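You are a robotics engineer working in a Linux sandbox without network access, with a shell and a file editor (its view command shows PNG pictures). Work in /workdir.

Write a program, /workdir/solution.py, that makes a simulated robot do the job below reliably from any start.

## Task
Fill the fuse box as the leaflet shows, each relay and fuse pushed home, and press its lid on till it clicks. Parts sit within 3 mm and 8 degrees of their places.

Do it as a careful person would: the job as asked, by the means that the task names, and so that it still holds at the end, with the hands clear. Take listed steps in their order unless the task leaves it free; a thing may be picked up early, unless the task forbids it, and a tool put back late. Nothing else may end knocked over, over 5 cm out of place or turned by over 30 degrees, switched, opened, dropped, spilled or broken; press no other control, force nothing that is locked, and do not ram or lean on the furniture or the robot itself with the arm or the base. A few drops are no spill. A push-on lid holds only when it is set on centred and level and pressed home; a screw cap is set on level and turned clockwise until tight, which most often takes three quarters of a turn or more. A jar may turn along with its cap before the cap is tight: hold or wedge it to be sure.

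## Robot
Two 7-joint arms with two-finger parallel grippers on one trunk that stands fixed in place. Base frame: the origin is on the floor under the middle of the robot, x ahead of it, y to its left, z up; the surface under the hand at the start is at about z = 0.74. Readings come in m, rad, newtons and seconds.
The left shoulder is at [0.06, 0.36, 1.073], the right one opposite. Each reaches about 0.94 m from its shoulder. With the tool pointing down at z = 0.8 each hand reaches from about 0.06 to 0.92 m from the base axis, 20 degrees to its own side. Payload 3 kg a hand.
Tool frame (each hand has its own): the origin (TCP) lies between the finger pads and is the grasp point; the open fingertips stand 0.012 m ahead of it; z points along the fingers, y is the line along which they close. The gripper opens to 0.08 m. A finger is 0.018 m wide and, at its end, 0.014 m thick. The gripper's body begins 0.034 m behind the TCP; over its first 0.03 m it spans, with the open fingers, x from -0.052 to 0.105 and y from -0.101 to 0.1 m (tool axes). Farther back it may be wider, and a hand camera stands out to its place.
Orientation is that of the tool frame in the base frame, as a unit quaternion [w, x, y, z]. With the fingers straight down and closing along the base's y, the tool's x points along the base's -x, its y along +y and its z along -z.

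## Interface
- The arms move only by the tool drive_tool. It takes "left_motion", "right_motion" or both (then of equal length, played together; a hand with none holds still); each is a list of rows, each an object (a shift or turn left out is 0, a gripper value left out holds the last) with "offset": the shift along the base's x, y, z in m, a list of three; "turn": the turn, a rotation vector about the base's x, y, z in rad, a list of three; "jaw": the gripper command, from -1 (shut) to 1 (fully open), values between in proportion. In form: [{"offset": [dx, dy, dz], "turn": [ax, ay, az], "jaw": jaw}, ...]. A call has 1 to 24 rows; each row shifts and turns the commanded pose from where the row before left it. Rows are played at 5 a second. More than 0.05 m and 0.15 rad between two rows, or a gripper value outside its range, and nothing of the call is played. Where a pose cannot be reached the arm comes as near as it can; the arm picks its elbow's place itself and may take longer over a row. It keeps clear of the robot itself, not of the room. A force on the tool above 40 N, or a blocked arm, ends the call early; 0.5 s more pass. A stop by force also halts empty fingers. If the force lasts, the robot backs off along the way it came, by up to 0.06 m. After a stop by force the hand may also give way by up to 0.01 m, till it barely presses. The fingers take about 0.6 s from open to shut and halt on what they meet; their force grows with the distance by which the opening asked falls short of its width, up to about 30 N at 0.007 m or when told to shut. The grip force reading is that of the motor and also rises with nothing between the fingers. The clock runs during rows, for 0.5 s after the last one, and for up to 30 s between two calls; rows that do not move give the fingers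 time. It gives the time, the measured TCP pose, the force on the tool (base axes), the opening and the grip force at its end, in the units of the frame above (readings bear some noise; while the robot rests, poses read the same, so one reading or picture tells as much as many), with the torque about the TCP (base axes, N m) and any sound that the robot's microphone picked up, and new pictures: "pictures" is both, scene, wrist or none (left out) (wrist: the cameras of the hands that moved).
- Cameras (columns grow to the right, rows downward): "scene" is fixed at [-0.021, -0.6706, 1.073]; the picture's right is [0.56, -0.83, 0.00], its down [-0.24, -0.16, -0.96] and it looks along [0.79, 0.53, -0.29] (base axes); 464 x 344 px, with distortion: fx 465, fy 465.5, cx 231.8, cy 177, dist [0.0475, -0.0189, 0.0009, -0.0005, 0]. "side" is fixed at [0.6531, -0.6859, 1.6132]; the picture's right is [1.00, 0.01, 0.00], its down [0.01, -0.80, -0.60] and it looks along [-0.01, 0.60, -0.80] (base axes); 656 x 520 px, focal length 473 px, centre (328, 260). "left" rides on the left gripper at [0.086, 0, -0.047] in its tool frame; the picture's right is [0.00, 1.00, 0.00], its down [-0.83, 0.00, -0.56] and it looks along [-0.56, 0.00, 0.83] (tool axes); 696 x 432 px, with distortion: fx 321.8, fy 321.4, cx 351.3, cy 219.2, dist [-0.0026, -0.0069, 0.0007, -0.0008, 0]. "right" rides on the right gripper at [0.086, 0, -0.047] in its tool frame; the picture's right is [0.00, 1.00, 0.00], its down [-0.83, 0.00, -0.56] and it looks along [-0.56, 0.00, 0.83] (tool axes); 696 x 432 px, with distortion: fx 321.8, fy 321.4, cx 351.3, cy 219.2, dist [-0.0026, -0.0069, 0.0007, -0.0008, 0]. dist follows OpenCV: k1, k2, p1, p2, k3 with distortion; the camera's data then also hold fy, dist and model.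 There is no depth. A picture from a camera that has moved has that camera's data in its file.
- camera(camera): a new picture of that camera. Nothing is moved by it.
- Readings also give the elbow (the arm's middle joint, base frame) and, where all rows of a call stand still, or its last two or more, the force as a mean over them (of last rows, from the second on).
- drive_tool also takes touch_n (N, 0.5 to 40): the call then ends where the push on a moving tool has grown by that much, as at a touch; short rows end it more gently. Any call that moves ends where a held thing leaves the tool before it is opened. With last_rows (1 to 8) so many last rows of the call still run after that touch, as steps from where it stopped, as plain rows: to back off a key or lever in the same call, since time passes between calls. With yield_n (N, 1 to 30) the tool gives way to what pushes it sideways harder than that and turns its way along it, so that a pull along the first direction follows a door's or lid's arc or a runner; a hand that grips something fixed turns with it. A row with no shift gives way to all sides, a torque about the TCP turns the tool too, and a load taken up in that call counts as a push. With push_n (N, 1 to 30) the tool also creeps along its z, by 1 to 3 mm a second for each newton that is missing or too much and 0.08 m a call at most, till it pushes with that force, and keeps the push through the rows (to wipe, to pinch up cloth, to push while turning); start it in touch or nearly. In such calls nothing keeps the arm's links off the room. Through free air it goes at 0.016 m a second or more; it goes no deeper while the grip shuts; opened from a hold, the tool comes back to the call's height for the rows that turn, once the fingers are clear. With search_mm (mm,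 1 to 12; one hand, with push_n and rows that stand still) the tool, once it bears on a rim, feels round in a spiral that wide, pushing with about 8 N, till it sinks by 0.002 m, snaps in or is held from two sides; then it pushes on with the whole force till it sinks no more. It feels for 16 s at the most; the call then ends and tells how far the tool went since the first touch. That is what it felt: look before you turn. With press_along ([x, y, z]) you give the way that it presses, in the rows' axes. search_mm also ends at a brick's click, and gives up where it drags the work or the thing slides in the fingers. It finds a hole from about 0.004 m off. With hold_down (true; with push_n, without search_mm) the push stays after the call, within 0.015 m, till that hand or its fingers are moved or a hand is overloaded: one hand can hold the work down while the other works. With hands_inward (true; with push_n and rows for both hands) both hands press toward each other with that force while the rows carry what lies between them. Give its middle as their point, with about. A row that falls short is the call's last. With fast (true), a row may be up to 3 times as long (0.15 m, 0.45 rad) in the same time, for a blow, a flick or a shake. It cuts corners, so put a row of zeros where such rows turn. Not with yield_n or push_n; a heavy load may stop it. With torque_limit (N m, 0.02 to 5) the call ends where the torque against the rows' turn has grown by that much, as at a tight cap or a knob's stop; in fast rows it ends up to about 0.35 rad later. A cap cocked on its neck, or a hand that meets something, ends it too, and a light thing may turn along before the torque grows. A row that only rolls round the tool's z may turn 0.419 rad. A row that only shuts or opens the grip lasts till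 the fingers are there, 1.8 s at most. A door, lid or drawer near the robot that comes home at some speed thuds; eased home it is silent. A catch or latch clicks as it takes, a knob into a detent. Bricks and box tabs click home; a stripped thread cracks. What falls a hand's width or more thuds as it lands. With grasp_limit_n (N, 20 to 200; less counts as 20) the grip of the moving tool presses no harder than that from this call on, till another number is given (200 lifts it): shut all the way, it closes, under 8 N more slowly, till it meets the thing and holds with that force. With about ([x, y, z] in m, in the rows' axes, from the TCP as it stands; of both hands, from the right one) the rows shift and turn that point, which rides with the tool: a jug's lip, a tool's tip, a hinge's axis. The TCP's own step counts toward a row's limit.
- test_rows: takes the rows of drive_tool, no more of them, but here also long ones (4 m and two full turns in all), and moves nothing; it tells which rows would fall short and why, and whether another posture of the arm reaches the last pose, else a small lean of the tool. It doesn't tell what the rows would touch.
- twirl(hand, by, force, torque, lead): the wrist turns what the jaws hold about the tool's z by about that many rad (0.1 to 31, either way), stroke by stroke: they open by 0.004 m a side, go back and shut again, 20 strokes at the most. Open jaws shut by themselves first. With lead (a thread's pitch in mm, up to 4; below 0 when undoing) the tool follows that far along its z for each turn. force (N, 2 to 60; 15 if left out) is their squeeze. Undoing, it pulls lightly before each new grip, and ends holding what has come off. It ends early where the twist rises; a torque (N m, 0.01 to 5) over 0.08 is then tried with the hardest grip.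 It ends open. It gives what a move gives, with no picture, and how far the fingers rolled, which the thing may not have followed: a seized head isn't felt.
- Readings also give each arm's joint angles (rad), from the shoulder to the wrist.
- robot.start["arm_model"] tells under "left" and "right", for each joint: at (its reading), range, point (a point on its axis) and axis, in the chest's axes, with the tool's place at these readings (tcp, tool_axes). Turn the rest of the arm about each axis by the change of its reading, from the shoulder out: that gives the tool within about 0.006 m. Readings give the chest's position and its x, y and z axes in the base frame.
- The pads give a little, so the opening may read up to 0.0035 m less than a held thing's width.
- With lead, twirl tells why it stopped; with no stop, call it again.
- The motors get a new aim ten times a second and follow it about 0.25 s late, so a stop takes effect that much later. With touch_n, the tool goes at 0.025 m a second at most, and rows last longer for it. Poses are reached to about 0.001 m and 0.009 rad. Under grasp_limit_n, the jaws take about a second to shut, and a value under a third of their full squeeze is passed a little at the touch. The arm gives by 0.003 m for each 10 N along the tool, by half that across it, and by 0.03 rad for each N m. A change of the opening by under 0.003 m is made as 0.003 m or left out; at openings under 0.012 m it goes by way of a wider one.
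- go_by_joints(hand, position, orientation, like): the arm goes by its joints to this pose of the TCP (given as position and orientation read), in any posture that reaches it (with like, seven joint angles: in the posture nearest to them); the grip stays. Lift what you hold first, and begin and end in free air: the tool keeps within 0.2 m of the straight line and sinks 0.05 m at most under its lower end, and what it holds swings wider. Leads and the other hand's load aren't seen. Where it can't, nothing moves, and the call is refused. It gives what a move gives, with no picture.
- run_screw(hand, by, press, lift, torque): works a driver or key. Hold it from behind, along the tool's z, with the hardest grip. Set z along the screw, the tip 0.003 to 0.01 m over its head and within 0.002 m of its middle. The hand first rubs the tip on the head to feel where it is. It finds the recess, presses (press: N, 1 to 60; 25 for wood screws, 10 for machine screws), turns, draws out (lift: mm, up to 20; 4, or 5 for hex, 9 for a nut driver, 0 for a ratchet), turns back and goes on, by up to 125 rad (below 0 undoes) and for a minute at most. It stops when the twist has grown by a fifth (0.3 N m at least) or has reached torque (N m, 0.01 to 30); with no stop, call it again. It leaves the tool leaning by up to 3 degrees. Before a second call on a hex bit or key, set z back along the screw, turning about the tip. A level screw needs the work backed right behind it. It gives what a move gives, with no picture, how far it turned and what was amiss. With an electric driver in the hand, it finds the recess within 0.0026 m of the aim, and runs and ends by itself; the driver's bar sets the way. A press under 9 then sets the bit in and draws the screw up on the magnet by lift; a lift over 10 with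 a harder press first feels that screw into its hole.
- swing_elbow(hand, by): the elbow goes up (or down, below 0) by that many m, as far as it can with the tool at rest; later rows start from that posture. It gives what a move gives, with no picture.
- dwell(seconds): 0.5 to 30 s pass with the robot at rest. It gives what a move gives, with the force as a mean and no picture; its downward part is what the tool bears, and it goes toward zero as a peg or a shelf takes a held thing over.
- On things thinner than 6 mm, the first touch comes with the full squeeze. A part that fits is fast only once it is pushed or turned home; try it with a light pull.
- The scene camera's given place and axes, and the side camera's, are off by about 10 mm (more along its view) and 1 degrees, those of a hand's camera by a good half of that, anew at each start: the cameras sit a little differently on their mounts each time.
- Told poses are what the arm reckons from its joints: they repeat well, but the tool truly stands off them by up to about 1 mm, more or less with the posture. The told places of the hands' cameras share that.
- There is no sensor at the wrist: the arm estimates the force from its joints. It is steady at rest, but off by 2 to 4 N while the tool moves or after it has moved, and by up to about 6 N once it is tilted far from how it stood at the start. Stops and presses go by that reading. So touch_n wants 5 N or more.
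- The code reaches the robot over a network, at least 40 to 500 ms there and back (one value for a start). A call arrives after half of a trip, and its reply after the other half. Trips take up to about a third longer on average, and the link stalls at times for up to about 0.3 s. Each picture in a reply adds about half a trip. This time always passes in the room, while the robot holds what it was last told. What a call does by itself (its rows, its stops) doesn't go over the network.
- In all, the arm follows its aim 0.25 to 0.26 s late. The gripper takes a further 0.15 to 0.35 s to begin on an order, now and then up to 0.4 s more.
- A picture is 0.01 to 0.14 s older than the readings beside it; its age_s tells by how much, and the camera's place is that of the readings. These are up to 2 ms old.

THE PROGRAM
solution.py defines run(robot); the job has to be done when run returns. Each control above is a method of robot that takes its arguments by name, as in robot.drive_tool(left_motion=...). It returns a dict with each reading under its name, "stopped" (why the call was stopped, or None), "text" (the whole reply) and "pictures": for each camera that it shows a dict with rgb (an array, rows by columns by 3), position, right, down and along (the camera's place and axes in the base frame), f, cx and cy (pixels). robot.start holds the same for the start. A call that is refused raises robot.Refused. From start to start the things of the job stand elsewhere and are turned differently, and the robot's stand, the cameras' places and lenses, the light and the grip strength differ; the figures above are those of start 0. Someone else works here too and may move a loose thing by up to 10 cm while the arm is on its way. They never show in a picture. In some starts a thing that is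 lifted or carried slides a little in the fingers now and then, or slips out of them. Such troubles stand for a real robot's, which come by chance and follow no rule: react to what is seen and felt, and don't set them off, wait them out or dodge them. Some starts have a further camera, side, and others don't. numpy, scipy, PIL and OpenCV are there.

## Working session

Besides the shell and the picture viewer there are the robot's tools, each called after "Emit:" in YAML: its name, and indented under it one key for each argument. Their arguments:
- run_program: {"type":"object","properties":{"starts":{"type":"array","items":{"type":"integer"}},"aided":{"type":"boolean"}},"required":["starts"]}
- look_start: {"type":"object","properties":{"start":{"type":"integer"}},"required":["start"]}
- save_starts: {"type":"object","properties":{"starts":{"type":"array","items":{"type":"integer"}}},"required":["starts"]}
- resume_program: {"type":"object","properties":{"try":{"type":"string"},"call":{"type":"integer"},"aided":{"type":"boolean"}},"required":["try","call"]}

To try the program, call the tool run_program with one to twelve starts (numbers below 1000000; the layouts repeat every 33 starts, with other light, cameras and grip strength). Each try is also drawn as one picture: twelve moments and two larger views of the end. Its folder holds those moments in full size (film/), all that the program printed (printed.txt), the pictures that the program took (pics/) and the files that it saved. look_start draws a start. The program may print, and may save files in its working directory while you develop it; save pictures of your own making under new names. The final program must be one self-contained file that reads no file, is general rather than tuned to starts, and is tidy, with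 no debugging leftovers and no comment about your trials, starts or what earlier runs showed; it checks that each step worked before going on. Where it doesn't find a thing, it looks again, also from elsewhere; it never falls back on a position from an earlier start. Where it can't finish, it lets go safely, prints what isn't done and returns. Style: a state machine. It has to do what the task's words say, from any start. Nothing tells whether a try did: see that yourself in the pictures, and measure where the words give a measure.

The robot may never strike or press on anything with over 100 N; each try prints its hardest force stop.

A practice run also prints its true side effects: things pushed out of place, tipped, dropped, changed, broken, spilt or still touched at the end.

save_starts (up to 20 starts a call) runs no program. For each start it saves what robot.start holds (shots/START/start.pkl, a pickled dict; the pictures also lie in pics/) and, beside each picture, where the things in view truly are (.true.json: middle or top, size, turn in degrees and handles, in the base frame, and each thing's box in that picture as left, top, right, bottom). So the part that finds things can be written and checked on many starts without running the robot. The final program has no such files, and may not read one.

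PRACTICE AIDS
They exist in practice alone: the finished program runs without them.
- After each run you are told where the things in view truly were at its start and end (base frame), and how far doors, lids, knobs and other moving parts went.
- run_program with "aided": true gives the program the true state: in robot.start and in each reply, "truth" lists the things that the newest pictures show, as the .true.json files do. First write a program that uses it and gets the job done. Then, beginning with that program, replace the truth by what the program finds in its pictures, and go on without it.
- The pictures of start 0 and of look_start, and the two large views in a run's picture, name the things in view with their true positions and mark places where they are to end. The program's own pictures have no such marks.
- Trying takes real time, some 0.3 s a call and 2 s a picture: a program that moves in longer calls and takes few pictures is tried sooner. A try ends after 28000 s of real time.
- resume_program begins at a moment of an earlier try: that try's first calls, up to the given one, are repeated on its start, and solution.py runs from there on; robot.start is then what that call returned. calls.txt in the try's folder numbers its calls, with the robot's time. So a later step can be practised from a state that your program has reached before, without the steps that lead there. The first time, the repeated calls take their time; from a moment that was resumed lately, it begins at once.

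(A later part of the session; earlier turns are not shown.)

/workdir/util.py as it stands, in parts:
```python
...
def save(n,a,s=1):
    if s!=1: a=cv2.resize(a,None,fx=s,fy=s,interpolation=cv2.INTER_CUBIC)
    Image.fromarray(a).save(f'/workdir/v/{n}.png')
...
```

Emit:
run_program:
  starts: [112,113,114,115,116,117,118,119,120,121,122,123]

```text
start 112: the program ran to its end; ended at 1701 s after 898 calls; force stops 0; side effects: none; picture: runs/028_start112/film.png
truly, at the start (base frame, m): square relay middle [0.713, 0.213, 0.754], turned 52.0 degrees; square relay middle [0.431, 0.033, 0.754], turned -16.0 degrees; square relay middle [0.448, 0.094, 0.754], turned 171.0 degrees; square relay middle [0.685, 0.124, 0.754], turned -171.0 degrees; narrow relay middle [0.721, 0.032, 0.748], turned 62.0 degrees; narrow relay middle [0.618, 0.335, 0.748], turned -122.0 degrees; narrow relay middle [0.742, 0.092, 0.748], turned -153.0 degrees; cartridge fuse middle [0.593, -0.47, 0.746], turned 139.0 degrees; cartridge fuse middle [0.477, -0.45, 0.746], turned 35.0 degrees; cartridge fuse middle [0.389, -0.266, 0.746], turned -33.0 degrees; cartridge fuse middle [0.795, -0.185, 0.746], turned 7.0 degrees; cartridge fuse middle [0.41, -0.159, 0.746], turned 36.0 degrees; maxi fuse middle [0.515, -0.198, 0.747], turned -94.0 degrees; maxi fuse middle [0.754, -0.263, 0.744], turned 99.0 degrees; maxi fuse middle [0.562, -0.201, 0.749], turned 92.0 degrees; maxi fuse middle [0.734, -0.083, 0.744], turned -105.0 degrees
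truly, at the end (base frame, m): square relay middle [0.629, -0.077, 0.798], turned -180.0 degrees; square relay middle [0.629, -0.023, 0.798], turned -180.0 degrees; square relay middle [0.629, 0.031, 0.798], turned 180.0 degrees; square relay middle [0.629, -0.131, 0.798], turned 180.0 degrees; narrow relay middle [0.585, 0.046, 0.798], turned 0.0 degrees; narrow relay middle [0.585, 0.016, 0.798], turned -180.0 degrees; narrow relay middle [0.585, -0.013, 0.798], turned 180.0 degrees; cartridge fuse middle [0.585, -0.121, 0.796], turned 180.0 degrees; cartridge fuse middle [0.585, -0.146, 0.796], turned 179.0 degrees; cartridge fuse middle [0.585, -0.096, 0.796], turned 180.0 degrees; cartridge fuse middle [0.585, -0.046, 0.796], turned -179.0 degrees; cartridge fuse middle [0.585, -0.071, 0.796], turned 180.0 degrees; maxi fuse middle [0.541, 0.04, 0.794], turned 180.0 degrees; maxi fuse middle [0.541, 0.004, 0.794], turned 180.0 degrees; maxi fuse middle [0.541, -0.032, 0.794], turned 0.0 degrees; maxi fuse middle [0.541, -0.068, 0.794], turned 180.0 degrees
All parts are pushed home and the lid is on.
seated 18 snaps 19 clock 1701.3 real 1831 UNSEEN 72; LID True [-0.400 -0.300 -2.1]

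start 113: the program ran to its end; ended at 1702 s after 962 calls; force stops 0; side effects: none; picture: runs/028_start113/film.png
truly, at the start (base frame, m): square relay middle [0.748, 0.244, 0.754], turned -72.0 degrees; square relay middle [0.768, 0.322, 0.754], turned -149.0 degrees; square relay middle [0.749, 0.169, 0.754], turned 95.0 degrees; square relay middle [0.428, 0.371, 0.754], turned -75.0 degrees; narrow relay middle [0.702, 0.353, 0.748], turned 134.0 degrees; narrow relay middle [0.679, 0.227, 0.748], turned 20.0 degrees; narrow relay middle [0.457, 0.216, 0.748], turned 66.0 degrees; cartridge fuse middle [0.727, -0.325, 0.746], turned -112.0 degrees; cartridge fuse middle [0.515, -0.174, 0.746], turned 72.0 degrees; cartridge fuse middle [0.341, -0.299, 0.746], turned 11.0 degrees; cartridge fuse middle [0.84, -0.15, 0.746], turned -90.0 degrees; cartridge fuse middle [0.691, -0.044, 0.746], turned -111.0 degrees; maxi fuse middle [0.728, -0.113, 0.744], turned -74.0 degrees; maxi fuse middle [0.458, -0.222, 0.744], turned -105.0 degrees; maxi fuse middle [0.759, -0.027, 0.744], turned 50.0 degrees; maxi fuse middle [0.54, -0.396, 0.744], turned -44.0 degrees
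truly, at the end (base frame, m): square relay middle [0.629, -0.027, 0.798], turned 180.0 degrees; square relay middle [0.629, -0.081, 0.798], turned -90.0 degrees; square relay middle [0.63, 0.082, 0.798], turned 180.0 degrees; square relay middle [0.629, 0.027, 0.798], turned 179.0 degrees; narrow relay middle [0.586, 0.095, 0.798], turned 0.0 degrees; narrow relay middle [0.586, 0.066, 0.798], turned 0.0 degrees; narrow relay middle [0.586, 0.037, 0.798], turned 0.0 degrees; cartridge fuse middle [0.585, 0.004, 0.796], turned 180.0 degrees; cartridge fuse middle [0.585, -0.096, 0.796], turned 180.0 degrees; cartridge fuse middle [0.585, -0.046, 0.796], turned 180.0 degrees; cartridge fuse middle [0.585, -0.071, 0.796], turned 180.0 degrees; cartridge fuse middle [0.585, -0.021, 0.796], turned -180.0 degrees; maxi fuse middle [0.542, 0.09, 0.794], turned 180.0 degrees; maxi fuse middle [0.541, 0.054, 0.794], turned 180.0 degrees; maxi fuse middle [0.541, -0.054, 0.794], turned 180.0 degrees; maxi fuse middle [0.541, -0.018, 0.794], turned 0.0 degrees
All parts are pushed home and the lid is on.
seated 18 snaps 19 clock 1701.9 real 1856 DRAG car True [-17.0 10.0] [-16.0 9.0] 20; DRAG car True [-65.0 0.0] [-63.0 0.0] 24; SLID 143 0.22; INT PICK 158 slip; SLID 379 0.12; SLID 653 0.12; INT INSERT 775 slip; LID True [-1.000 -0.100 -0.100]

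start 114: the program ran to its end; ended at 1493 s after 847 calls; force stops 1, the hardest at 40 N; side effects: none; picture: runs/028_start114/film.png
truly, at the start (base frame, m): square relay middle [0.719, 0.189, 0.754], turned -168.0 degrees; square relay middle [0.611, 0.202, 0.76], turned 90.0 degrees; square relay middle [0.598, 0.41, 0.757], turned 124.0 degrees; square relay middle [0.733, 0.048, 0.754], turned -170.0 degrees; narrow relay middle [0.487, 0.387, 0.748], turned -10.0 degrees; narrow relay middle [0.441, 0.168, 0.748], turned -58.0 degrees; narrow relay middle [0.707, 0.244, 0.748], turned 95.0 degrees; cartridge fuse middle [0.376, 0.005, 0.746], turned 25.0 degrees; cartridge fuse middle [0.436, -0.244, 0.746], turned -6.0 degrees; cartridge fuse middle [0.417, 0.005, 0.746], turned -78.0 degrees; cartridge fuse middle [0.703, -0.271, 0.746], turned 2.0 degrees; cartridge fuse middle [0.673, -0.373, 0.746], turned 92.0 degrees; maxi fuse middle [0.745, -0.371, 0.744], turned 68.0 degrees; maxi fuse middle [0.671, -0.104, 0.748], turned -34.0 degrees; maxi fuse middle [0.735, 0.124, 0.744], turned -123.0 degrees; maxi fuse middle [0.556, -0.346, 0.744], turned -57.0 degrees
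truly, at the end (base frame, m): square relay middle [0.629, 0.131, 0.798], turned 180.0 degrees; square relay middle [0.629, -0.031, 0.798], turned -180.0 degrees; square relay middle [0.629, 0.023, 0.798], turned -180.0 degrees; square relay middle [0.629, 0.077, 0.798], turned -179.0 degrees; narrow relay middle [0.585, 0.145, 0.798], turned 0.0 degrees; narrow relay middle [0.585, 0.116, 0.798], turned 0.0 degrees; narrow relay middle [0.585, 0.087, 0.798], turned 0.0 degrees; cartridge fuse middle [0.585, 0.054, 0.796], turned 180.0 degrees; cartridge fuse middle [0.585, -0.046, 0.796], turned -180.0 degrees; cartridge fuse middle [0.585, 0.004, 0.796], turned -180.0 degrees; cartridge fuse middle [0.585, -0.021, 0.796], turned -180.0 degrees; cartridge fuse middle [0.585, 0.029, 0.796], turned 180.0 degrees; maxi fuse middle [0.541, 0.14, 0.794], turned 180.0 degrees; maxi fuse middle [0.541, 0.104, 0.794], turned 180.0 degrees; maxi fuse middle [0.541, 0.068, 0.794], turned 180.0 degrees; maxi fuse middle [0.541, 0.032, 0.794], turned 180.0 degrees
All parts are pushed home and the lid is on.
seated 18 snaps 19 clock 1492.5 real 1862 DRAG max True [10.0 -17.0] [4.0 -8.0] 21; DRAG max True [10.0 -17.0] [11.0 -16.0] 20; LID True [-0.300 -0.300 -1.200]

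start 115: the program ran to its end; ended at 1960 s after 1029 calls; force stops 1, the hardest at 40 N; side effects: none; picture: runs/028_start115/film.png
truly, at the start (base frame, m): square relay middle [0.791, 0.204, 0.754], turned -152.0 degrees; square relay middle [0.399, 0.29, 0.754], turned -178.0 degrees; square relay middle [0.802, 0.027, 0.754], turned -27.0 degrees; square relay middle [0.518, -0.04, 0.754], turned -89.0 degrees; narrow relay middle [0.601, 0.358, 0.75], turned -88.0 degrees; narrow relay middle [0.715, 0.364, 0.748], turned 136.0 degrees; narrow relay middle [0.637, 0.147, 0.751], turned -179.0 degrees; cartridge fuse middle [0.418, -0.24, 0.746], turned 151.0 degrees; cartridge fuse middle [0.618, -0.149, 0.747], turned -108.0 degrees; cartridge fuse middle [0.757, -0.045, 0.746], turned 90.0 degrees; cartridge fuse middle [0.758, -0.146, 0.746], turned 102.0 degrees; cartridge fuse middle [0.453, -0.156, 0.746], turned -91.0 degrees; maxi fuse middle [0.629, -0.39, 0.744], turned -8.0 degrees; maxi fuse middle [0.623, -0.357, 0.747], turned -90.0 degrees; maxi fuse middle [0.829, -0.184, 0.744], turned 42.0 degrees; maxi fuse middle [0.455, -0.059, 0.744], turned 178.0 degrees
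truly, at the end (base frame, m): square relay middle [0.679, 0.081, 0.798], turned 180.0 degrees; square relay middle [0.679, 0.027, 0.798], turned -180.0 degrees; square relay middle [0.679, -0.027, 0.798], turned -180.0 degrees; square relay middle [0.679, -0.081, 0.798], turned -180.0 degrees; narrow relay middle [0.635, 0.037, 0.798], turned -180.0 degrees; narrow relay middle [0.635, 0.066, 0.798], turned 0.0 degrees; narrow relay middle [0.635, 0.095, 0.798], turned -180.0 degrees; cartridge fuse middle [0.635, 0.004, 0.795], turned -180.0 degrees; cartridge fuse middle [0.635, -0.096, 0.795], turned 0.0 degrees; cartridge fuse middle [0.635, -0.046, 0.795], turned 180.0 degrees; cartridge fuse middle [0.635, -0.071, 0.795], turned -180.0 degrees; cartridge fuse middle [0.635, -0.021, 0.796], turned -180.0 degrees; maxi fuse middle [0.591, 0.09, 0.794], turned -180.0 degrees; maxi fuse middle [0.591, 0.054, 0.794], turned -180.0 degrees; maxi fuse middle [0.591, -0.054, 0.794], turned -180.0 degrees; maxi fuse middle [0.591, -0.018, 0.794], turned -180.0 degrees
All parts are pushed home and the lid is on.
seated 18 snaps 19 clock 1959.8 real 2020 PRESS False 6.4; FOUND 369 False [('brown', 'nar', 0.84, [636, 68, 808], [0.1, 0.1, 1.0])]; INT INSERT 919 slip; STUCK 922; LIDPROUD 6.9; LID True [0.300 2.0 5.3]

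start 116: the program ran to its end; ended at 1888 s after 1030 calls; force stops 0; side effects: none; picture: runs/028_start116/film.png
truly, at the start (base frame, m): square relay middle [0.611, 0.225, 0.754], turned 93.0 degrees; square relay middle [0.774, 0.223, 0.758], turned -52.0 degrees; square relay middle [0.836, 0.219, 0.754], turned 6.0 degrees; square relay middle [0.417, 0.133, 0.754], turned -13.0 degrees; narrow relay middle [0.581, 0.168, 0.75], turned -112.0 degrees; narrow relay middle [0.502, 0.197, 0.748], turned -16.0 degrees; narrow relay middle [0.816, 0.162, 0.748], turned 102.0 degrees; cartridge fuse middle [0.794, -0.135, 0.746], turned 93.0 degrees; cartridge fuse middle [0.636, -0.101, 0.75], turned -90.0 degrees; cartridge fuse middle [0.548, 0.098, 0.746], turned 24.0 degrees; cartridge fuse middle [0.861, -0.089, 0.746], turned 53.0 degrees; cartridge fuse middle [0.531, -0.222, 0.746], turned 49.0 degrees; maxi fuse middle [0.845, 0.042, 0.744], turned 142.0 degrees; maxi fuse middle [0.828, 0.109, 0.744], turned -90.0 degrees; maxi fuse middle [0.604, -0.226, 0.744], turned 60.0 degrees; maxi fuse middle [0.62, -0.301, 0.747], turned 180.0 degrees
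truly, at the end (base frame, m): square relay middle [0.729, 0.022, 0.798], turned 180.0 degrees; square relay middle [0.729, -0.032, 0.798], turned 180.0 degrees; square relay middle [0.729, 0.13, 0.798], turned 180.0 degrees; square relay middle [0.729, 0.076, 0.798], turned 180.0 degrees; narrow relay middle [0.685, 0.144, 0.798], turned 180.0 degrees; narrow relay middle [0.685, 0.116, 0.798], turned 0.0 degrees; narrow relay middle [0.685, 0.086, 0.798], turned 0.0 degrees; cartridge fuse middle [0.685, 0.053, 0.796], turned 180.0 degrees; cartridge fuse middle [0.685, 0.003, 0.795], turned 180.0 degrees; cartridge fuse middle [0.685, -0.022, 0.796], turned 180.0 degrees; cartridge fuse middle [0.685, 0.028, 0.796], turned 180.0 degrees; maxi fuse middle [0.641, 0.139, 0.794], turned 180.0 degrees; maxi fuse middle [0.641, 0.103, 0.794], turned 180.0 degrees; maxi fuse middle [0.641, 0.067, 0.794], turned 180.0 degrees; maxi fuse middle [0.641, 0.031, 0.794], turned 180.0 degrees; maxi fuse middle [0.641, -0.005, 0.794], turned 180.0 degrees
All parts are pushed home and the lid is on.
seated 18 snaps 19 clock 1888.2 real 2045 DRAG car True [-39.0 -10.0] [-37.0 -11.0] 24; DRAG car True [-12.0 22.0] [-11.0 22.0] 21; DRAG max True [-35.0 20.0] [-32.0 20.0] 26; DRAG max True [0.0 -20.0] [1.000 -20.0] 20; INT PUT_DOWN 140 slip; LID True [-0.500 1.100 -2.5]

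start 117: the program ran to its end; ended at 2025 s after 1108 calls; force stops 0; side effects: none; picture: runs/028_start117/film.png
truly, at the start (base frame, m): square relay middle [0.781, 0.145, 0.754], turned 109.0 degrees; square relay middle [0.718, 0.299, 0.754], turned -178.0 degrees; square relay middle [0.545, 0.036, 0.754], turned -47.0 degrees; square relay middle [0.578, 0.093, 0.754], turned -1.0 degrees; narrow relay middle [0.786, 0.269, 0.748], turned 1.0 degrees; narrow relay middle [0.8, 0.077, 0.748], turned 32.0 degrees; narrow relay middle [0.666, 0.045, 0.755], turned -142.0 degrees; cartridge fuse middle [0.529, -0.205, 0.746], turned 155.0 degrees; cartridge fuse middle [0.811, -0.122, 0.746], turned -81.0 degrees; cartridge fuse middle [0.572, -0.297, 0.746], turned -123.0 degrees; cartridge fuse middle [0.708, -0.252, 0.747], turned -89.0 degrees; cartridge fuse middle [0.574, -0.137, 0.746], turned -87.0 degrees; maxi fuse middle [0.453, -0.17, 0.744], turned -3.0 degrees; maxi fuse middle [0.843, -0.179, 0.744], turned -132.0 degrees; maxi fuse middle [0.509, -0.451, 0.744], turned 147.0 degrees; maxi fuse middle [0.566, -0.352, 0.744], turned 170.0 degrees
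truly, at the end (base frame, m): square relay middle [0.729, -0.127, 0.798], turned -180.0 degrees; square relay middle [0.729, -0.181, 0.798], turned -90.0 degrees; square relay middle [0.729, -0.019, 0.798], turned -180.0 degrees; square relay middle [0.729, -0.073, 0.798], turned -180.0 degrees; narrow relay middle [0.685, -0.005, 0.798], turned 0.0 degrees; narrow relay middle [0.685, -0.034, 0.798], turned 0.0 degrees; narrow relay middle [0.685, -0.063, 0.798], turned -180.0 degrees; cartridge fuse middle [0.685, -0.096, 0.795], turned -180.0 degrees; cartridge fuse middle [0.685, -0.121, 0.796], turned -180.0 degrees; cartridge fuse middle [0.685, -0.147, 0.796], turned -180.0 degrees; cartridge fuse middle [0.685, -0.171, 0.795], turned -180.0 degrees; cartridge fuse middle [0.685, -0.196, 0.795], turned -180.0 degrees; maxi fuse middle [0.641, -0.01, 0.794], turned -180.0 degrees; maxi fuse middle [0.641, -0.046, 0.794], turned -180.0 degrees; maxi fuse middle [0.641, -0.154, 0.794], turned -180.0 degrees; maxi fuse middle [0.641, -0.118, 0.794], turned -180.0 degrees
All parts are pushed home and the lid is on.
seated 18 snaps 19 clock 2025.4 real 2157 DRAG car True [-10.0 17.0] [-9.0 16.0] 21; INT INSERT 234 slip; FOUND 246 False [('grey', 'squ', 0.69, [748, -160, 817], [1.0, 0.2, -0.0])]; EMPTY 260; FOUND 266 False []; FOUNDALL 302 15 15 15 0.69; INT HAND_OVER 662 slip; INT PICK 734 slip; DRAG None True [-88.0 -66.0] [-89.0 -66.0] 22; INT TAKE_LID 1046 slip; LID True [0.200 0.200 -2.0]

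start 118: the program ran to its end; ended at 1545 s after 868 calls; force stops 0; side effects: none; picture: runs/028_start118/film.png
truly, at the start (base frame, m): square relay middle [0.441, -0.105, 0.754], turned -82.0 degrees; square relay middle [0.726, 0.098, 0.754], turned 37.0 degrees; square relay middle [0.496, 0.176, 0.754], turned 111.0 degrees; square relay middle [0.721, 0.169, 0.754], turned -46.0 degrees; narrow relay middle [0.434, 0.208, 0.748], turned 165.0 degrees; narrow relay middle [0.52, 0.311, 0.748], turned 88.0 degrees; narrow relay middle [0.38, 0.028, 0.748], turned 42.0 degrees; cartridge fuse middle [0.649, -0.201, 0.747], turned -82.0 degrees; cartridge fuse middle [0.71, -0.067, 0.746], turned -25.0 degrees; cartridge fuse middle [0.462, -0.415, 0.746], turned 101.0 degrees; cartridge fuse middle [0.722, -0.295, 0.746], turned 82.0 degrees; cartridge fuse middle [0.778, -0.275, 0.746], turned -126.0 degrees; maxi fuse middle [0.41, -0.324, 0.744], turned -154.0 degrees; maxi fuse middle [0.357, -0.237, 0.744], turned -137.0 degrees; maxi fuse middle [0.701, -0.014, 0.744], turned 85.0 degrees; maxi fuse middle [0.704, -0.355, 0.744], turned 81.0 degrees
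truly, at the end (base frame, m): square relay middle [0.629, 0.031, 0.798], turned -180.0 degrees; square relay middle [0.629, -0.131, 0.798], turned 180.0 degrees; square relay middle [0.629, -0.077, 0.798], turned -180.0 degrees; square relay middle [0.629, -0.023, 0.798], turned -179.0 degrees; narrow relay middle [0.585, -0.013, 0.798], turned 0.0 degrees; narrow relay middle [0.585, 0.016, 0.798], turned 0.0 degrees; narrow relay middle [0.585, 0.045, 0.798], turned 0.0 degrees; cartridge fuse middle [0.585, -0.121, 0.796], turned 0.0 degrees; cartridge fuse middle [0.585, -0.146, 0.796], turned -180.0 degrees; cartridge fuse middle [0.585, -0.096, 0.796], turned -180.0 degrees; cartridge fuse middle [0.585, -0.046, 0.796], turned -180.0 degrees; cartridge fuse middle [0.585, -0.071, 0.796], turned 180.0 degrees; maxi fuse middle [0.541, 0.04, 0.794], turned -180.0 degrees; maxi fuse middle [0.541, 0.004, 0.794], turned -180.0 degrees; maxi fuse middle [0.541, -0.104, 0.794], turned -180.0 degrees; maxi fuse middle [0.541, -0.068, 0.794], turned -180.0 degrees
All parts are pushed home and the lid is on.
seated 18 snaps 19 clock 1544.7 real 1732 LID True [-0.200 -0.0 -0.700]

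start 119: the program ran to its end; ended at 1815 s after 927 calls; force stops 0; side effects: none; picture: runs/028_start119/film.png
truly, at the start (base frame, m): square relay middle [0.455, 0.46, 0.754], turned 51.0 degrees; square relay middle [0.451, 0.165, 0.754], turned 45.0 degrees; square relay middle [0.693, 0.188, 0.758], turned 4.0 degrees; square relay middle [0.658, 0.261, 0.762], turned -173.0 degrees; narrow relay middle [0.737, 0.271, 0.748], turned 161.0 degrees; narrow relay middle [0.549, 0.505, 0.748], turned -122.0 degrees; narrow relay middle [0.5, 0.257, 0.748], turned 138.0 degrees; cartridge fuse middle [0.729, 0.125, 0.746], turned 153.0 degrees; cartridge fuse middle [0.767, 0.171, 0.746], turned -101.0 degrees; cartridge fuse middle [0.74, -0.009, 0.746], turned -40.0 degrees; cartridge fuse middle [0.424, 0.092, 0.746], turned -65.0 degrees; cartridge fuse middle [0.706, 0.07, 0.746], turned -87.0 degrees; maxi fuse middle [0.466, -0.211, 0.744], turned 24.0 degrees; maxi fuse middle [0.762, -0.081, 0.744], turned 37.0 degrees; maxi fuse middle [0.617, -0.335, 0.744], turned 117.0 degrees; maxi fuse middle [0.602, -0.054, 0.749], turned -96.0 degrees
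truly, at the end (base frame, m): square relay middle [0.63, 0.073, 0.798], turned -180.0 degrees; square relay middle [0.63, 0.127, 0.798], turned 180.0 degrees; square relay middle [0.63, 0.181, 0.798], turned 180.0 degrees; square relay middle [0.63, 0.019, 0.798], turned 180.0 degrees; narrow relay middle [0.586, 0.195, 0.798], turned 1.0 degrees; narrow relay middle [0.586, 0.166, 0.798], turned 180.0 degrees; narrow relay middle [0.585, 0.137, 0.798], turned 0.0 degrees; cartridge fuse middle [0.586, 0.104, 0.796], turned 180.0 degrees; cartridge fuse middle [0.586, 0.079, 0.795], turned -180.0 degrees; cartridge fuse middle [0.586, 0.054, 0.795], turned -180.0 degrees; cartridge fuse middle [0.586, 0.029, 0.795], turned -180.0 degrees; cartridge fuse middle [0.586, 0.004, 0.796], turned -180.0 degrees; maxi fuse middle [0.542, 0.19, 0.794], turned 180.0 degrees; maxi fuse middle [0.542, 0.154, 0.794], turned 180.0 degrees; maxi fuse middle [0.542, 0.046, 0.794], turned 180.0 degrees; maxi fuse middle [0.542, 0.082, 0.794], turned 180.0 degrees
All parts are pushed home and the lid is on.
seated 18 snaps 19 clock 1815.0 real 1882 UNSEEN 49; LID True [-0.600 0.400 -1.5]

start 120: the program ran to its end; ended at 2187 s after 1078 calls; force stops 0; side effects: none; picture: runs/028_start120/film.png
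truly, at the start (base frame, m): square relay middle [0.836, 0.291, 0.754], turned 49.0 degrees; square relay middle [0.552, -0.121, 0.754], turned 80.0 degrees; square relay middle [0.526, 0.022, 0.754], turned 99.0 degrees; square relay middle [0.841, 0.041, 0.754], turned 151.0 degrees; narrow relay middle [0.656, 0.052, 0.752], turned -159.0 degrees; narrow relay middle [0.502, 0.109, 0.748], turned -63.0 degrees; narrow relay middle [0.85, -0.026, 0.748], turned 117.0 degrees; cartridge fuse middle [0.815, -0.209, 0.746], turned 86.0 degrees; cartridge fuse middle [0.606, -0.255, 0.746], turned 55.0 degrees; cartridge fuse middle [0.519, -0.414, 0.746], turned -70.0 degrees; cartridge fuse middle [0.797, -0.27, 0.746], turned -67.0 degrees; cartridge fuse middle [0.561, -0.318, 0.746], turned 2.0 degrees; maxi fuse middle [0.502, -0.182, 0.744], turned -93.0 degrees; maxi fuse middle [0.755, -0.507, 0.744], turned -91.0 degrees; maxi fuse middle [0.566, -0.252, 0.744], turned -18.0 degrees; maxi fuse middle [0.862, -0.153, 0.744], turned 172.0 degrees
truly, at the end (base frame, m): square relay middle [0.73, -0.127, 0.798], turned -180.0 degrees; square relay middle [0.73, -0.073, 0.798], turned -180.0 degrees; square relay middle [0.73, -0.019, 0.798], turned -180.0 degrees; square relay middle [0.73, -0.181, 0.798], turned 90.0 degrees; narrow relay middle [0.686, -0.005, 0.798], turned -180.0 degrees; narrow relay middle [0.686, -0.034, 0.798], turned 0.0 degrees; narrow relay middle [0.686, -0.063, 0.798], turned 180.0 degrees; cartridge fuse middle [0.686, -0.171, 0.796], turned 180.0 degrees; cartridge fuse middle [0.686, -0.196, 0.796], turned -180.0 degrees; cartridge fuse middle [0.686, -0.146, 0.795], turned 180.0 degrees; cartridge fuse middle [0.686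, -0.096, 0.795], turned 180.0 degrees; cartridge fuse middle [0.685, -0.121, 0.796], turned 180.0 degrees; maxi fuse middle [0.642, -0.01, 0.794], turned 180.0 degrees; maxi fuse middle [0.642, -0.046, 0.794], turned 180.0 degrees; maxi fuse middle [0.642, -0.154, 0.794], turned 180.0 degrees; maxi fuse middle [0.642, -0.118, 0.794], turned 180.0 degrees
All parts are pushed home and the lid is on.
seated 18 snaps 19 clock 2187.4 real 2173 DRAG car True [0.0 -20.0] [-0.0 -19.0] 20; INT INSERT 85 slip; FOUND 94 False [('black', 'squ', 0.65, [563, -32, 755], [1.0, 0.0, 0.0])]; INT PICK 180 slip; INT PICK 253 slip; UNSEEN 443; DRAG car True [-40.0 0.0] [-39.0 -0.0] 22; SLID 698 0.12; INT INSERT 811 slip; DRAG None True [-98.0 50.0] [-96.0 52.0] 22; DRAG None True [-49.0 10.0] [-47.0 10.0] 21; LIDPROUD 3.0; LID True [1.300 0.800 1.8]

start 121: the program ran to its end; ended at 1878 s after 1038 calls; force stops 0; side effects: none; picture: runs/028_start121/film.png
truly, at the start (base frame, m): square relay middle [0.491, 0.305, 0.754], turned 77.0 degrees; square relay middle [0.567, 0.384, 0.754], turned 130.0 degrees; square relay middle [0.82, 0.211, 0.754], turned 77.0 degrees; square relay middle [0.843, 0.109, 0.754], turned 16.0 degrees; narrow relay middle [0.816, 0.413, 0.748], turned 78.0 degrees; narrow relay middle [0.55, 0.278, 0.748], turned -25.0 degrees; narrow relay middle [0.81, 0.468, 0.748], turned 156.0 degrees; cartridge fuse middle [0.576, -0.135, 0.746], turned -43.0 degrees; cartridge fuse middle [0.84, 0.002, 0.746], turned 67.0 degrees; cartridge fuse middle [0.574, -0.078, 0.747], turned 178.0 degrees; cartridge fuse middle [0.792, -0.034, 0.746], turned 39.0 degrees; cartridge fuse middle [0.842, 0.049, 0.746], turned -175.0 degrees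; maxi fuse middle [0.844, -0.077, 0.744], turned 178.0 degrees; maxi fuse middle [0.583, 0.022, 0.747], turned 163.0 degrees; maxi fuse middle [0.523, 0.05, 0.744], turned 9.0 degrees; maxi fuse middle [0.766, -0.379, 0.744], turned 125.0 degrees
truly, at the end (base frame, m): square relay middle [0.729, 0.131, 0.798], turned 180.0 degrees; square relay middle [0.729, 0.077, 0.798], turned -180.0 degrees; square relay middle [0.729, 0.023, 0.798], turned -180.0 degrees; square relay middle [0.729, -0.031, 0.798], turned 180.0 degrees; narrow relay middle [0.685, 0.144, 0.798], turned -180.0 degrees; narrow relay middle [0.685, 0.116, 0.798], turned 0.0 degrees; narrow relay middle [0.685, 0.087, 0.798], turned 0.0 degrees; cartridge fuse middle [0.685, 0.054, 0.796], turned -180.0 degrees; cartridge fuse middle [0.685, -0.047, 0.796], turned -180.0 degrees; cartridge fuse middle [0.685, 0.004, 0.796], turned 180.0 degrees; cartridge fuse middle [0.685, -0.021, 0.795], turned -180.0 degrees; cartridge fuse middle [0.685, 0.029, 0.796], turned -180.0 degrees; maxi fuse middle [0.641, 0.14, 0.794], turned 180.0 degrees; maxi fuse middle [0.641, 0.104, 0.794], turned 180.0 degrees; maxi fuse middle [0.641, 0.068, 0.794], turned 180.0 degrees; maxi fuse middle [0.641, 0.031, 0.794], turned 180.0 degrees
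All parts are pushed home and the lid is on.
seated 18 snaps 19 clock 1877.7 real 1988 DRAG car True [0.0 -65.0] [-0.0 -64.0] 21; UNSEEN 116; SLID 277 0.22; DRAG car True [0.0 180.0] [-0.0 177.0] 25; INT HAND_OVER 686 slip; INT HAND_OVER 704 slip; DRAG None True [-110.0 -7.0] [-107.0 -7.0] 22; DRAG None True [-70.0 -4.0] [-69.0 -5.0] 21; LIDPROUD 5.1; LID True [-0.800 -0.800 3.8]

start 122: the program ran to its end; ended at 1623 s after 879 calls; force stops 0; side effects: none; picture: runs/028_start122/film.png
truly, at the start (base frame, m): square relay middle [0.576, 0.41, 0.755], turned 90.0 degrees; square relay middle [0.749, 0.223, 0.754], turned -158.0 degrees; square relay middle [0.711, 0.334, 0.754], turned 89.0 degrees; square relay middle [0.326, 0.119, 0.754], turned -135.0 degrees; narrow relay middle [0.703, 0.279, 0.748], turned -8.0 degrees; narrow relay middle [0.711, 0.431, 0.748], turned 84.0 degrees; narrow relay middle [0.733, 0.086, 0.748], turned -43.0 degrees; cartridge fuse middle [0.618, -0.342, 0.746], turned -95.0 degrees; cartridge fuse middle [0.476, -0.213, 0.746], turned 57.0 degrees; cartridge fuse middle [0.443, -0.309, 0.746], turned 136.0 degrees; cartridge fuse middle [0.57, -0.385, 0.746], turned 27.0 degrees; cartridge fuse middle [0.723, 0.031, 0.746], turned 24.0 degrees; maxi fuse middle [0.465, 0.047, 0.744], turned 6.0 degrees; maxi fuse middle [0.39, -0.062, 0.744], turned -9.0 degrees; maxi fuse middle [0.572, -0.106, 0.747], turned 90.0 degrees; maxi fuse middle [0.426, -0.142, 0.744], turned -80.0 degrees
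truly, at the end (base frame, m): square relay middle [0.629, 0.023, 0.798], turned -180.0 degrees; square relay middle [0.629, -0.031, 0.798], turned -180.0 degrees; square relay middle [0.629, 0.131, 0.798], turned 180.0 degrees; square relay middle [0.629, 0.077, 0.798], turned -180.0 degrees; narrow relay middle [0.584, 0.145, 0.798], turned 0.0 degrees; narrow relay middle [0.585, 0.116, 0.798], turned 0.0 degrees; narrow relay middle [0.585, 0.087, 0.798], turned 0.0 degrees; cartridge fuse middle [0.585, 0.054, 0.795], turned -180.0 degrees; cartridge fuse middle [0.585, 0.028, 0.796], turned -180.0 degrees; cartridge fuse middle [0.585, 0.004, 0.795], turned -180.0 degrees; cartridge fuse middle [0.585, -0.022, 0.796], turned -180.0 degrees; cartridge fuse middle [0.585, -0.046, 0.795], turned -180.0 degrees; maxi fuse middle [0.541, 0.139, 0.794], turned -180.0 degrees; maxi fuse middle [0.541, 0.103, 0.794], turned -180.0 degrees; maxi fuse middle [0.541, -0.004, 0.794], turned 0.0 degrees; maxi fuse middle [0.541, 0.032, 0.794], turned -180.0 degrees
All parts are pushed home and the lid is on.
seated 18 snaps 19 clock 1623.0 real 1833 SLID 201 0.22; NOHAND 201; EMPTY 254; INT HAND_OVER 759 slip; LID True [-0.400 -0.200 -1.200]

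start 123: the program ran to its end; ended at 1876 s after 934 calls; force stops 2, the hardest at 40 N; side effects: none; picture: runs/028_start123/film.png
truly, at the start (base frame, m): square relay middle [0.808, -0.143, 0.754], turned -134.0 degrees; square relay middle [0.516, 0.019, 0.754], turned 103.0 degrees; square relay middle [0.82, -0.002, 0.754], turned -176.0 degrees; square relay middle [0.447, 0.075, 0.754], turned -38.0 degrees; narrow relay middle [0.477, 0.239, 0.748], turned 62.0 degrees; narrow relay middle [0.743, 0.08, 0.748], turned -154.0 degrees; narrow relay middle [0.747, 0.212, 0.748], turned 145.0 degrees; cartridge fuse middle [0.778, -0.057, 0.746], turned -3.0 degrees; cartridge fuse middle [0.743, -0.3, 0.746], turned 126.0 degrees; cartridge fuse middle [0.653, -0.254, 0.748], turned 90.0 degrees; cartridge fuse middle [0.45, -0.294, 0.746], turned 9.0 degrees; cartridge fuse middle [0.506, -0.16, 0.746], turned 161.0 degrees; maxi fuse middle [0.815, -0.217, 0.744], turned 33.0 degrees; maxi fuse middle [0.621, -0.518, 0.744], turned -64.0 degrees; maxi fuse middle [0.446, -0.175, 0.744], turned -113.0 degrees; maxi fuse middle [0.528, -0.281, 0.744], turned -28.0 degrees
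truly, at the end (base frame, m): square relay middle [0.679, -0.127, 0.798], turned -180.0 degrees; square relay middle [0.679, -0.181, 0.798], turned 180.0 degrees; square relay middle [0.679, -0.019, 0.798], turned 180.0 degrees; square relay middle [0.679, -0.074, 0.798], turned 180.0 degrees; narrow relay middle [0.635, -0.063, 0.798], turned 0.0 degrees; narrow relay middle [0.635, -0.034, 0.798], turned -180.0 degrees; narrow relay middle [0.635, -0.005, 0.798], turned 0.0 degrees; cartridge fuse middle [0.635, -0.172, 0.796], turned -180.0 degrees; cartridge fuse middle [0.635, -0.196, 0.795], turned 180.0 degrees; cartridge fuse middle [0.635, -0.146, 0.795], turned 180.0 degrees; cartridge fuse middle [0.635, -0.096, 0.796], turned 180.0 degrees; cartridge fuse middle [0.635, -0.121, 0.796], turned -180.0 degrees; maxi fuse middle [0.591, -0.01, 0.794], turned -180.0 degrees; maxi fuse middle [0.591, -0.046, 0.794], turned -180.0 degrees; maxi fuse middle [0.591, -0.082, 0.794], turned -180.0 degrees; maxi fuse middle [0.591, -0.118, 0.794], turned -180.0 degrees
All parts are pushed home and the lid is on.
seated 18 snaps 19 clock 1875.4 real 1966 DRAG car True [95.0 0.0] [1.000 -0.0] 20; DRAG car True [95.0 0.0] [2.0 1.000] 20; DRAG car True [95.0 0.0] [94.0 -0.0] 21; UNSEEN 94; DRAG car True [65.0 0.0] [65.0 -1.000] 20; DRAG None True [-90.0 -1.000] [-88.0 0.0] 21; LID True [0.300 -0.500 -1.5]
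```

```bash
cd /workdir && for s in 115 121 120; do echo == $s; grep -n -A14 '== SET_LID' runs/028_start$s/log.txt | cut -c1-190 | tail -16; done; ls runs/028_start115 runs/028_start115/film
```

```text
== 115
1293:== SET_LID 1934.8 orange maxi fuse (socket at -44, -90 mm)
1294-      #996 r 11 t1938 [635.5 -11.6 903.7] F [1.000 0.400 -3.2] w11.7 q [-0.2, 0.7, 0.7, 1.9, -0.2, 0.6, -1.0]  
1295-      #998 r 13 t1942 [637.3 -10.4 867.2] F [0.100 1.100 -2.4] w11.7 q [-0.2, 0.7, 0.7, 1.9, -0.2, 0.6, -1.0]  
1296-      #999 r 1 t1942 [635.9 -11.6 862.6] F [0.300 1.5 -2.4] w11.7 q [-0.2, 0.7, 0.7, 1.9, -0.2, 0.5, -1.0]  
1297-      #1000 r 1 t1943 [634.4 -11.4 862.8] F [1.6 1.9 -2.6] w11.7 q [-0.2, 0.7, 0.7, 1.9, -0.2, 0.5, -1.0]  
1298-      #1001 r 7 t1946 [634.6 -10.6 849.7] F [0.300 0.700 -0.500] w11.7 q [-0.1, 0.8, 0.7, 1.9, -0.2, 0.5, -1.0] stopped in row 7 (right hand): the force on the tool changed by as much a
1299-LIDPROUD 6.9
1300-      #1002 r 5 t1953 [634.9 -9.6 848.1] F [-2.4 -1.6 1.7] w11.7 q [-0.1, 0.8, 0.7, 1.8, -0.2, 0.5, -1.0] stopped in row 5 (right hand): it sank and bears again, or is held from two sid
1301-LID True [0.300 2.0 5.3]
1302-      #1003 r 1 t1954 [635.9 -9.3 848.2] F [-1.200 -0.500 0.900] w29.7 q [-0.1, 0.8, 0.7, 1.8, -0.2, 0.5, -1.0]  
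1303-      #1004 r 2 t1955 [635.6 -9.4 907.2] F [0.200 0.0 -0.600] w29.7 q [-0.2, 0.7, 0.8, 1.9, -0.2, 0.6, -1.0]  
1304-== LEAVE 1955.2 orange maxi fuse (socket at -44, -90 mm)
1305-      #1005 r 15 t1960 [370.7 -599.7 979.7] F [-0.300 -0.300 -3.4] w29.7 q [-1.1, -0.4, 0.5, 2.7, 0.2, 0.8, -1.2]  
== 121
1317:== SET_LID 1851.2 orange maxi fuse (socket at -44, -90 mm)
1318-      #1014 r 15 t1855 [683.4 49.0 898.9] F [2.8 -0.900 -3.1] w69.8 q [0.9, 0.7, -0.4, 1.7, -0.1, 0.5, 0.7]  
1319-      #1016 r 13 t1858 [684.2 48.4 862.5] F [1.000 0.900 -0.400] w69.7 q [0.9, 0.8, -0.4, 1.7, -0.0, 0.4, 0.7]  
1320-      #1017 r 1 t1859 [684.3 48.3 859.0] F [1.8 1.200 -0.500] w69.7 q [0.9, 0.8, -0.4, 1.7, -0.0, 0.4, 0.7]  
1321-      #1018 r 1 t1860 [685.3 49.5 861.9] F [3.0 -0.500 -0.300] w69.7 q [0.9, 0.8, -0.4, 1.7, -0.0, 0.4, 0.7]  
1322-      #1019 r 7 t1862 [685.4 49.5 847.7] F [0.200 -1.8 -1.100] w69.7 q [0.9, 0.8, -0.4, 1.6, -0.0, 0.4, 0.7] stopped in row 7 (right hand): the force on the tool changed by as much as w
1323-LIDPROUD 5.1
1324-      #1020 r 5 t1870 [685.1 48.7 846.4] F [-0.100 1.100 -0.700] w69.8 q [0.9, 0.8, -0.3, 1.6, -0.0, 0.4, 0.7] stopped in row 5 (right hand): it sank and bears again, or is held from tw
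1325-LID True [-0.800 -0.800 3.8]
1326-      #1021 r 1 t1871 [685.8 49.1 846.9] F [2.5 -1.000 1.200] w79.8 q [0.9, 0.8, -0.3, 1.6, -0.0, 0.4, 0.7]  
1327-      #1022 r 2 t1872 [685.6 49.0 905.8] F [2.7 0.100 2.5] w79.8 q [0.9, 0.7, -0.4, 1.7, -0.1, 0.5, 0.7]  
1328-== LEAVE 1871.9 orange maxi fuse (socket at -44, -90 mm)
1329-      #1023 r 17 t1876 [370.7 -600.5 979.3] F [2.4 -1.200 1.100] w79.8 q [0.2, -0.5, -0.8, 2.7, -0.5, 0.9, -0.7]  
1330-unwind right [-0.445, -0.347, -0.222, 2.691, -0.106, 0.787, -0.929] [0.190 -0.354 -0.100] None
== 120
1368:== SET_LID 2161.4 orange maxi fuse (socket at -44, -90 mm)
1369-      #1048 r 9 t2164 [683.8 -100.0 900.1] F [-1.200 -0.200 -0.600] w69.8 q [0.5, 0.5, -0.1, 2.0, -0.2, 0.4, 0.6]  
1370-      #1050 r 13 t2168 [685.6 -98.2 865.6] F [-1.400 0.900 0.100] w69.8 q [0.5, 0.6, -0.1, 2.0, -0.2, 0.3, 0.6]  
1371-      #1051 r 1 t2169 [684.4 -99.3 860.1] F [-0.900 1.6 -0.100] w69.8 q [0.5, 0.6, -0.1, 2.0, -0.2, 0.3, 0.6]  
1372-      #1052 r 1 t2170 [684.4 -100.4 862.8] F [-0.700 0.800 -0.800] w69.8 q [0.5, 0.6, -0.1, 2.0, -0.2, 0.3, 0.6]  
1373-      #1053 r 1 t2171 [685.7 -100.5 863.8] F [-1.300 0.500 -0.900] w69.8 q [0.5, 0.6, -0.1, 2.0, -0.2, 0.3, 0.6]  
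1374-      #1054 r 1 t2172 [684.4 -100.5 864.0] F [-0.800 0.500 -0.800] w69.8 q [0.5, 0.6, -0.1, 2.0, -0.2, 0.3, 0.6]  
1375-      #1055 r 7 t2174 [685.1 -100.0 846.5] F [0.400 0.600 4.3] w69.7 q [0.5, 0.6, -0.1, 2.0, -0.2, 0.3, 0.6]  
1376-LIDPROUD 3.0
1377-      #1056 r 5 t2181 [686.3 -99.4 845.3] F [-5.1 0.500 1.100] w69.7 q [0.5, 0.6, -0.1, 2.0, -0.2, 0.3, 0.6] stopped in row 5 (right hand): it sank and bears again, or is held from two 
1378-LID True [1.300 0.800 1.8]
1379-      #1057 r 1 t2182 [687.3 -99.7 845.2] F [-1.200 0.0 0.0] w79.7 q [0.5, 0.6, -0.1, 1.9, -0.2, 0.3, 0.6]  
1380-      #1058 r 2 t2184 [687.1 -99.7 905.4] F [-0.400 1.100 0.500] w79.7 q [0.5, 0.5, -0.1, 2.0, -0.2, 0.4, 0.6]  
1381-== LEAVE 2183.7 orange maxi fuse (socket at -44, -90 mm)
1382-      #1059 r 14 t2187 [370.8 -600.8 980.0] F [1.5 -0.300 1.100] w79.7 q [-0.2, -0.4, -0.5, 2.7, -0.2, 0.8, -0.8]  
runs/028_start115:
calls.txt
film
film.png
kept.pkl
log.txt
pics
printed.txt
solution.py

runs/028_start115/film:
00_0s.png
01_56s.png
02_121s.png
03_200s.png
04_322s.png
05_498s.png
06_688s.png
07_941s.png
08_1163s.png
09_1433s.png
10_1675s.png
11_1960s.png
```

View /workdir/runs/028_start115/film.png

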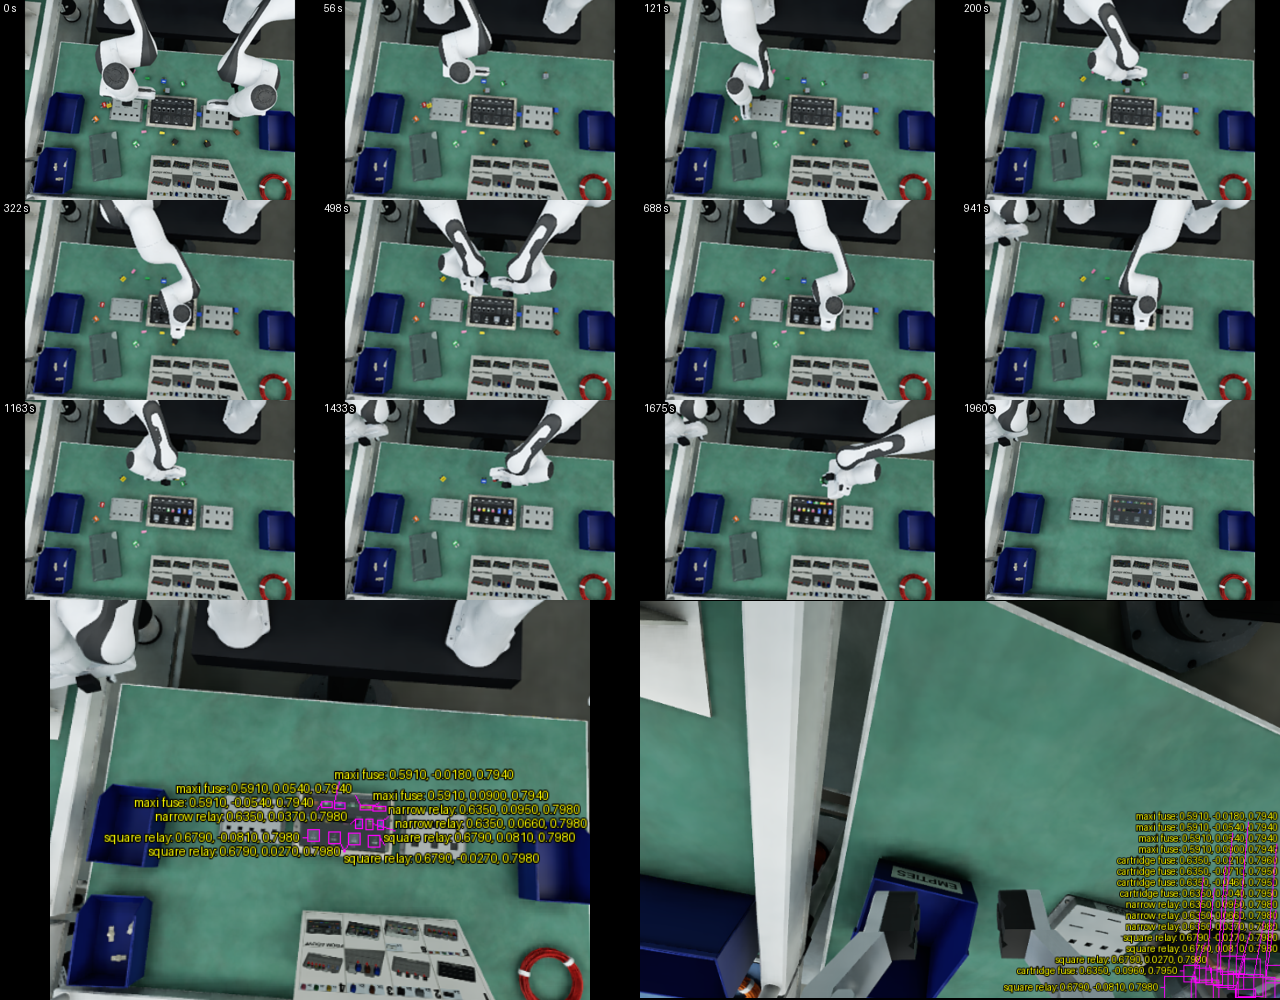

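```bash
cd /workdir && for s in 115 121 120 112; do grep -B2 '^LID True' runs/028_start$s/log.txt | cut -c100-420; done; cat devexp_lid.py; cat runs/028_start115/printed.txt | tail -3 | cut -c1-300; tail -8 runs/028_start115/calls.txt | cut -c1-250
```

```text
 -1.0] stopped in row 5 (right hand): it sank and bears again, or is held from two sides; the commanded pose is now the measured one snap


, 0.4, 0.7] stopped in row 5 (right hand): it sank and bears again, or is held from two sides; the commanded pose is now the measured one snap


0.3, 0.6] stopped in row 5 (right hand): it sank and bears again, or is held from two sides; the commanded pose is now the measured one snap

, -0.5]  snap
, -0.5]  

RNG=np.random.default_rng()
def checkpoint(job,state):
    if job.given_up or job.tries['recover']>10 or job.tries['lid']>8: raise RuntimeError('dev abort')
    if state.name=='CHOOSE' and not job.scene.seated:
        for so in SOCKETS: job.scene.seated[so]=Part(so.kind,so.colour,job.scene.deck@so.place,1)
def dev_lid_offset(job):
    if not job.again('devlid',1): return np.zeros(3)
    a=RNG.uniform(0,6.28); r=RNG.uniform(2.5,9)*MM; o=vec(math.cos(a),math.sin(a),0)*r; say('OFF',(o/MM).round(1)[:2]); return o
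_leave=Job.leave
def leave(self):
    s=self.scene; self.look_round(vec(*s.deck.p[:2],s.floor+LID_TOP),.25)
    P=find_lid(self.views,s.bench,s.screen(lid=False),s.bench@Pose(EZ*LID_SEAT)); Q=s.bench.inv()@P
    say('FINAL',(Q.p/MM).round(1),(rotvec_of(Q.R)/DEG).round(1))
    h='right'; g=s.bench@flat_pose(0,0,LID_SEAT,0)@Pose((0,0,LID_TOP+15*MM),pointing_down(90*DEG))
    self.descend(Grasp(h,g,.01,.03,True,0)); self.arms.set_opening(h,0); f0=self.arms.force(h)[2]; F=[]
    for _ in range(3):
        self.arms.follow({h:[self.arms.aim(h).moved(EZ*1.2*MM)]}); F.append(round(self.arms.force(h)[2]-f0,1))
    say('PULL',F,round((self.arms.pose(h).p[2]-g.p[2])/MM,1)); self.arms.follow({h:[g]}); self.arms.set_opening(h,.03); self.arms.rise(h,.06)
    return _leave(self)
Job.leave=leave
def dev_lid_offset(job):
    if not job.again('devlid',1): return np.zeros(3)
    o=vec(-4.5,RNG.uniform(-4,4),0)*MM; say('OFF',(o/MM).round(1)[:2]); return o
All parts are pushed home and the lid is on.
seated 18 snaps 19 clock 1959.8 real 2020 PRESS False 6.4; FOUND 369 False [('brown', 'nar', 0.84, [636, 68, 808], [0.1, 0.1, 1.0])]; INT INSERT 919 slip; STUCK 922; LIDPROUD 6.9; LID True [0.300 2.0 5.3]
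1022 1941.5 s drive_tool
1023 1942.5 s drive_tool
1024 1943.4 s drive_tool
1025 1945.6 s drive_tool
1026 1952.7 s drive_tool
1027 1954.1 s drive_tool
1028 1955.2 s drive_tool
1029 1959.8 s drive_tool
```

```bash
cd /workdir && python - <<'P'
from PIL import Image
ims=[]
import glob
for s in (115,121,120,112):
    f=sorted(glob.glob(f'runs/028_start{s}/film/11_*'))[0]
    im=Image.open(f); print(im.size)
    ims.append(im)
W,H=ims[0].size
out=Image.new('RGB',(2*W,2*H))
for i,im in enumerate(ims): out.paste(im,((i%2)*W,(i//2)*H))
out.save('v/a.png')
P
```

```text
(640, 400)
(640, 400)
(640, 400)
(640, 400)
```

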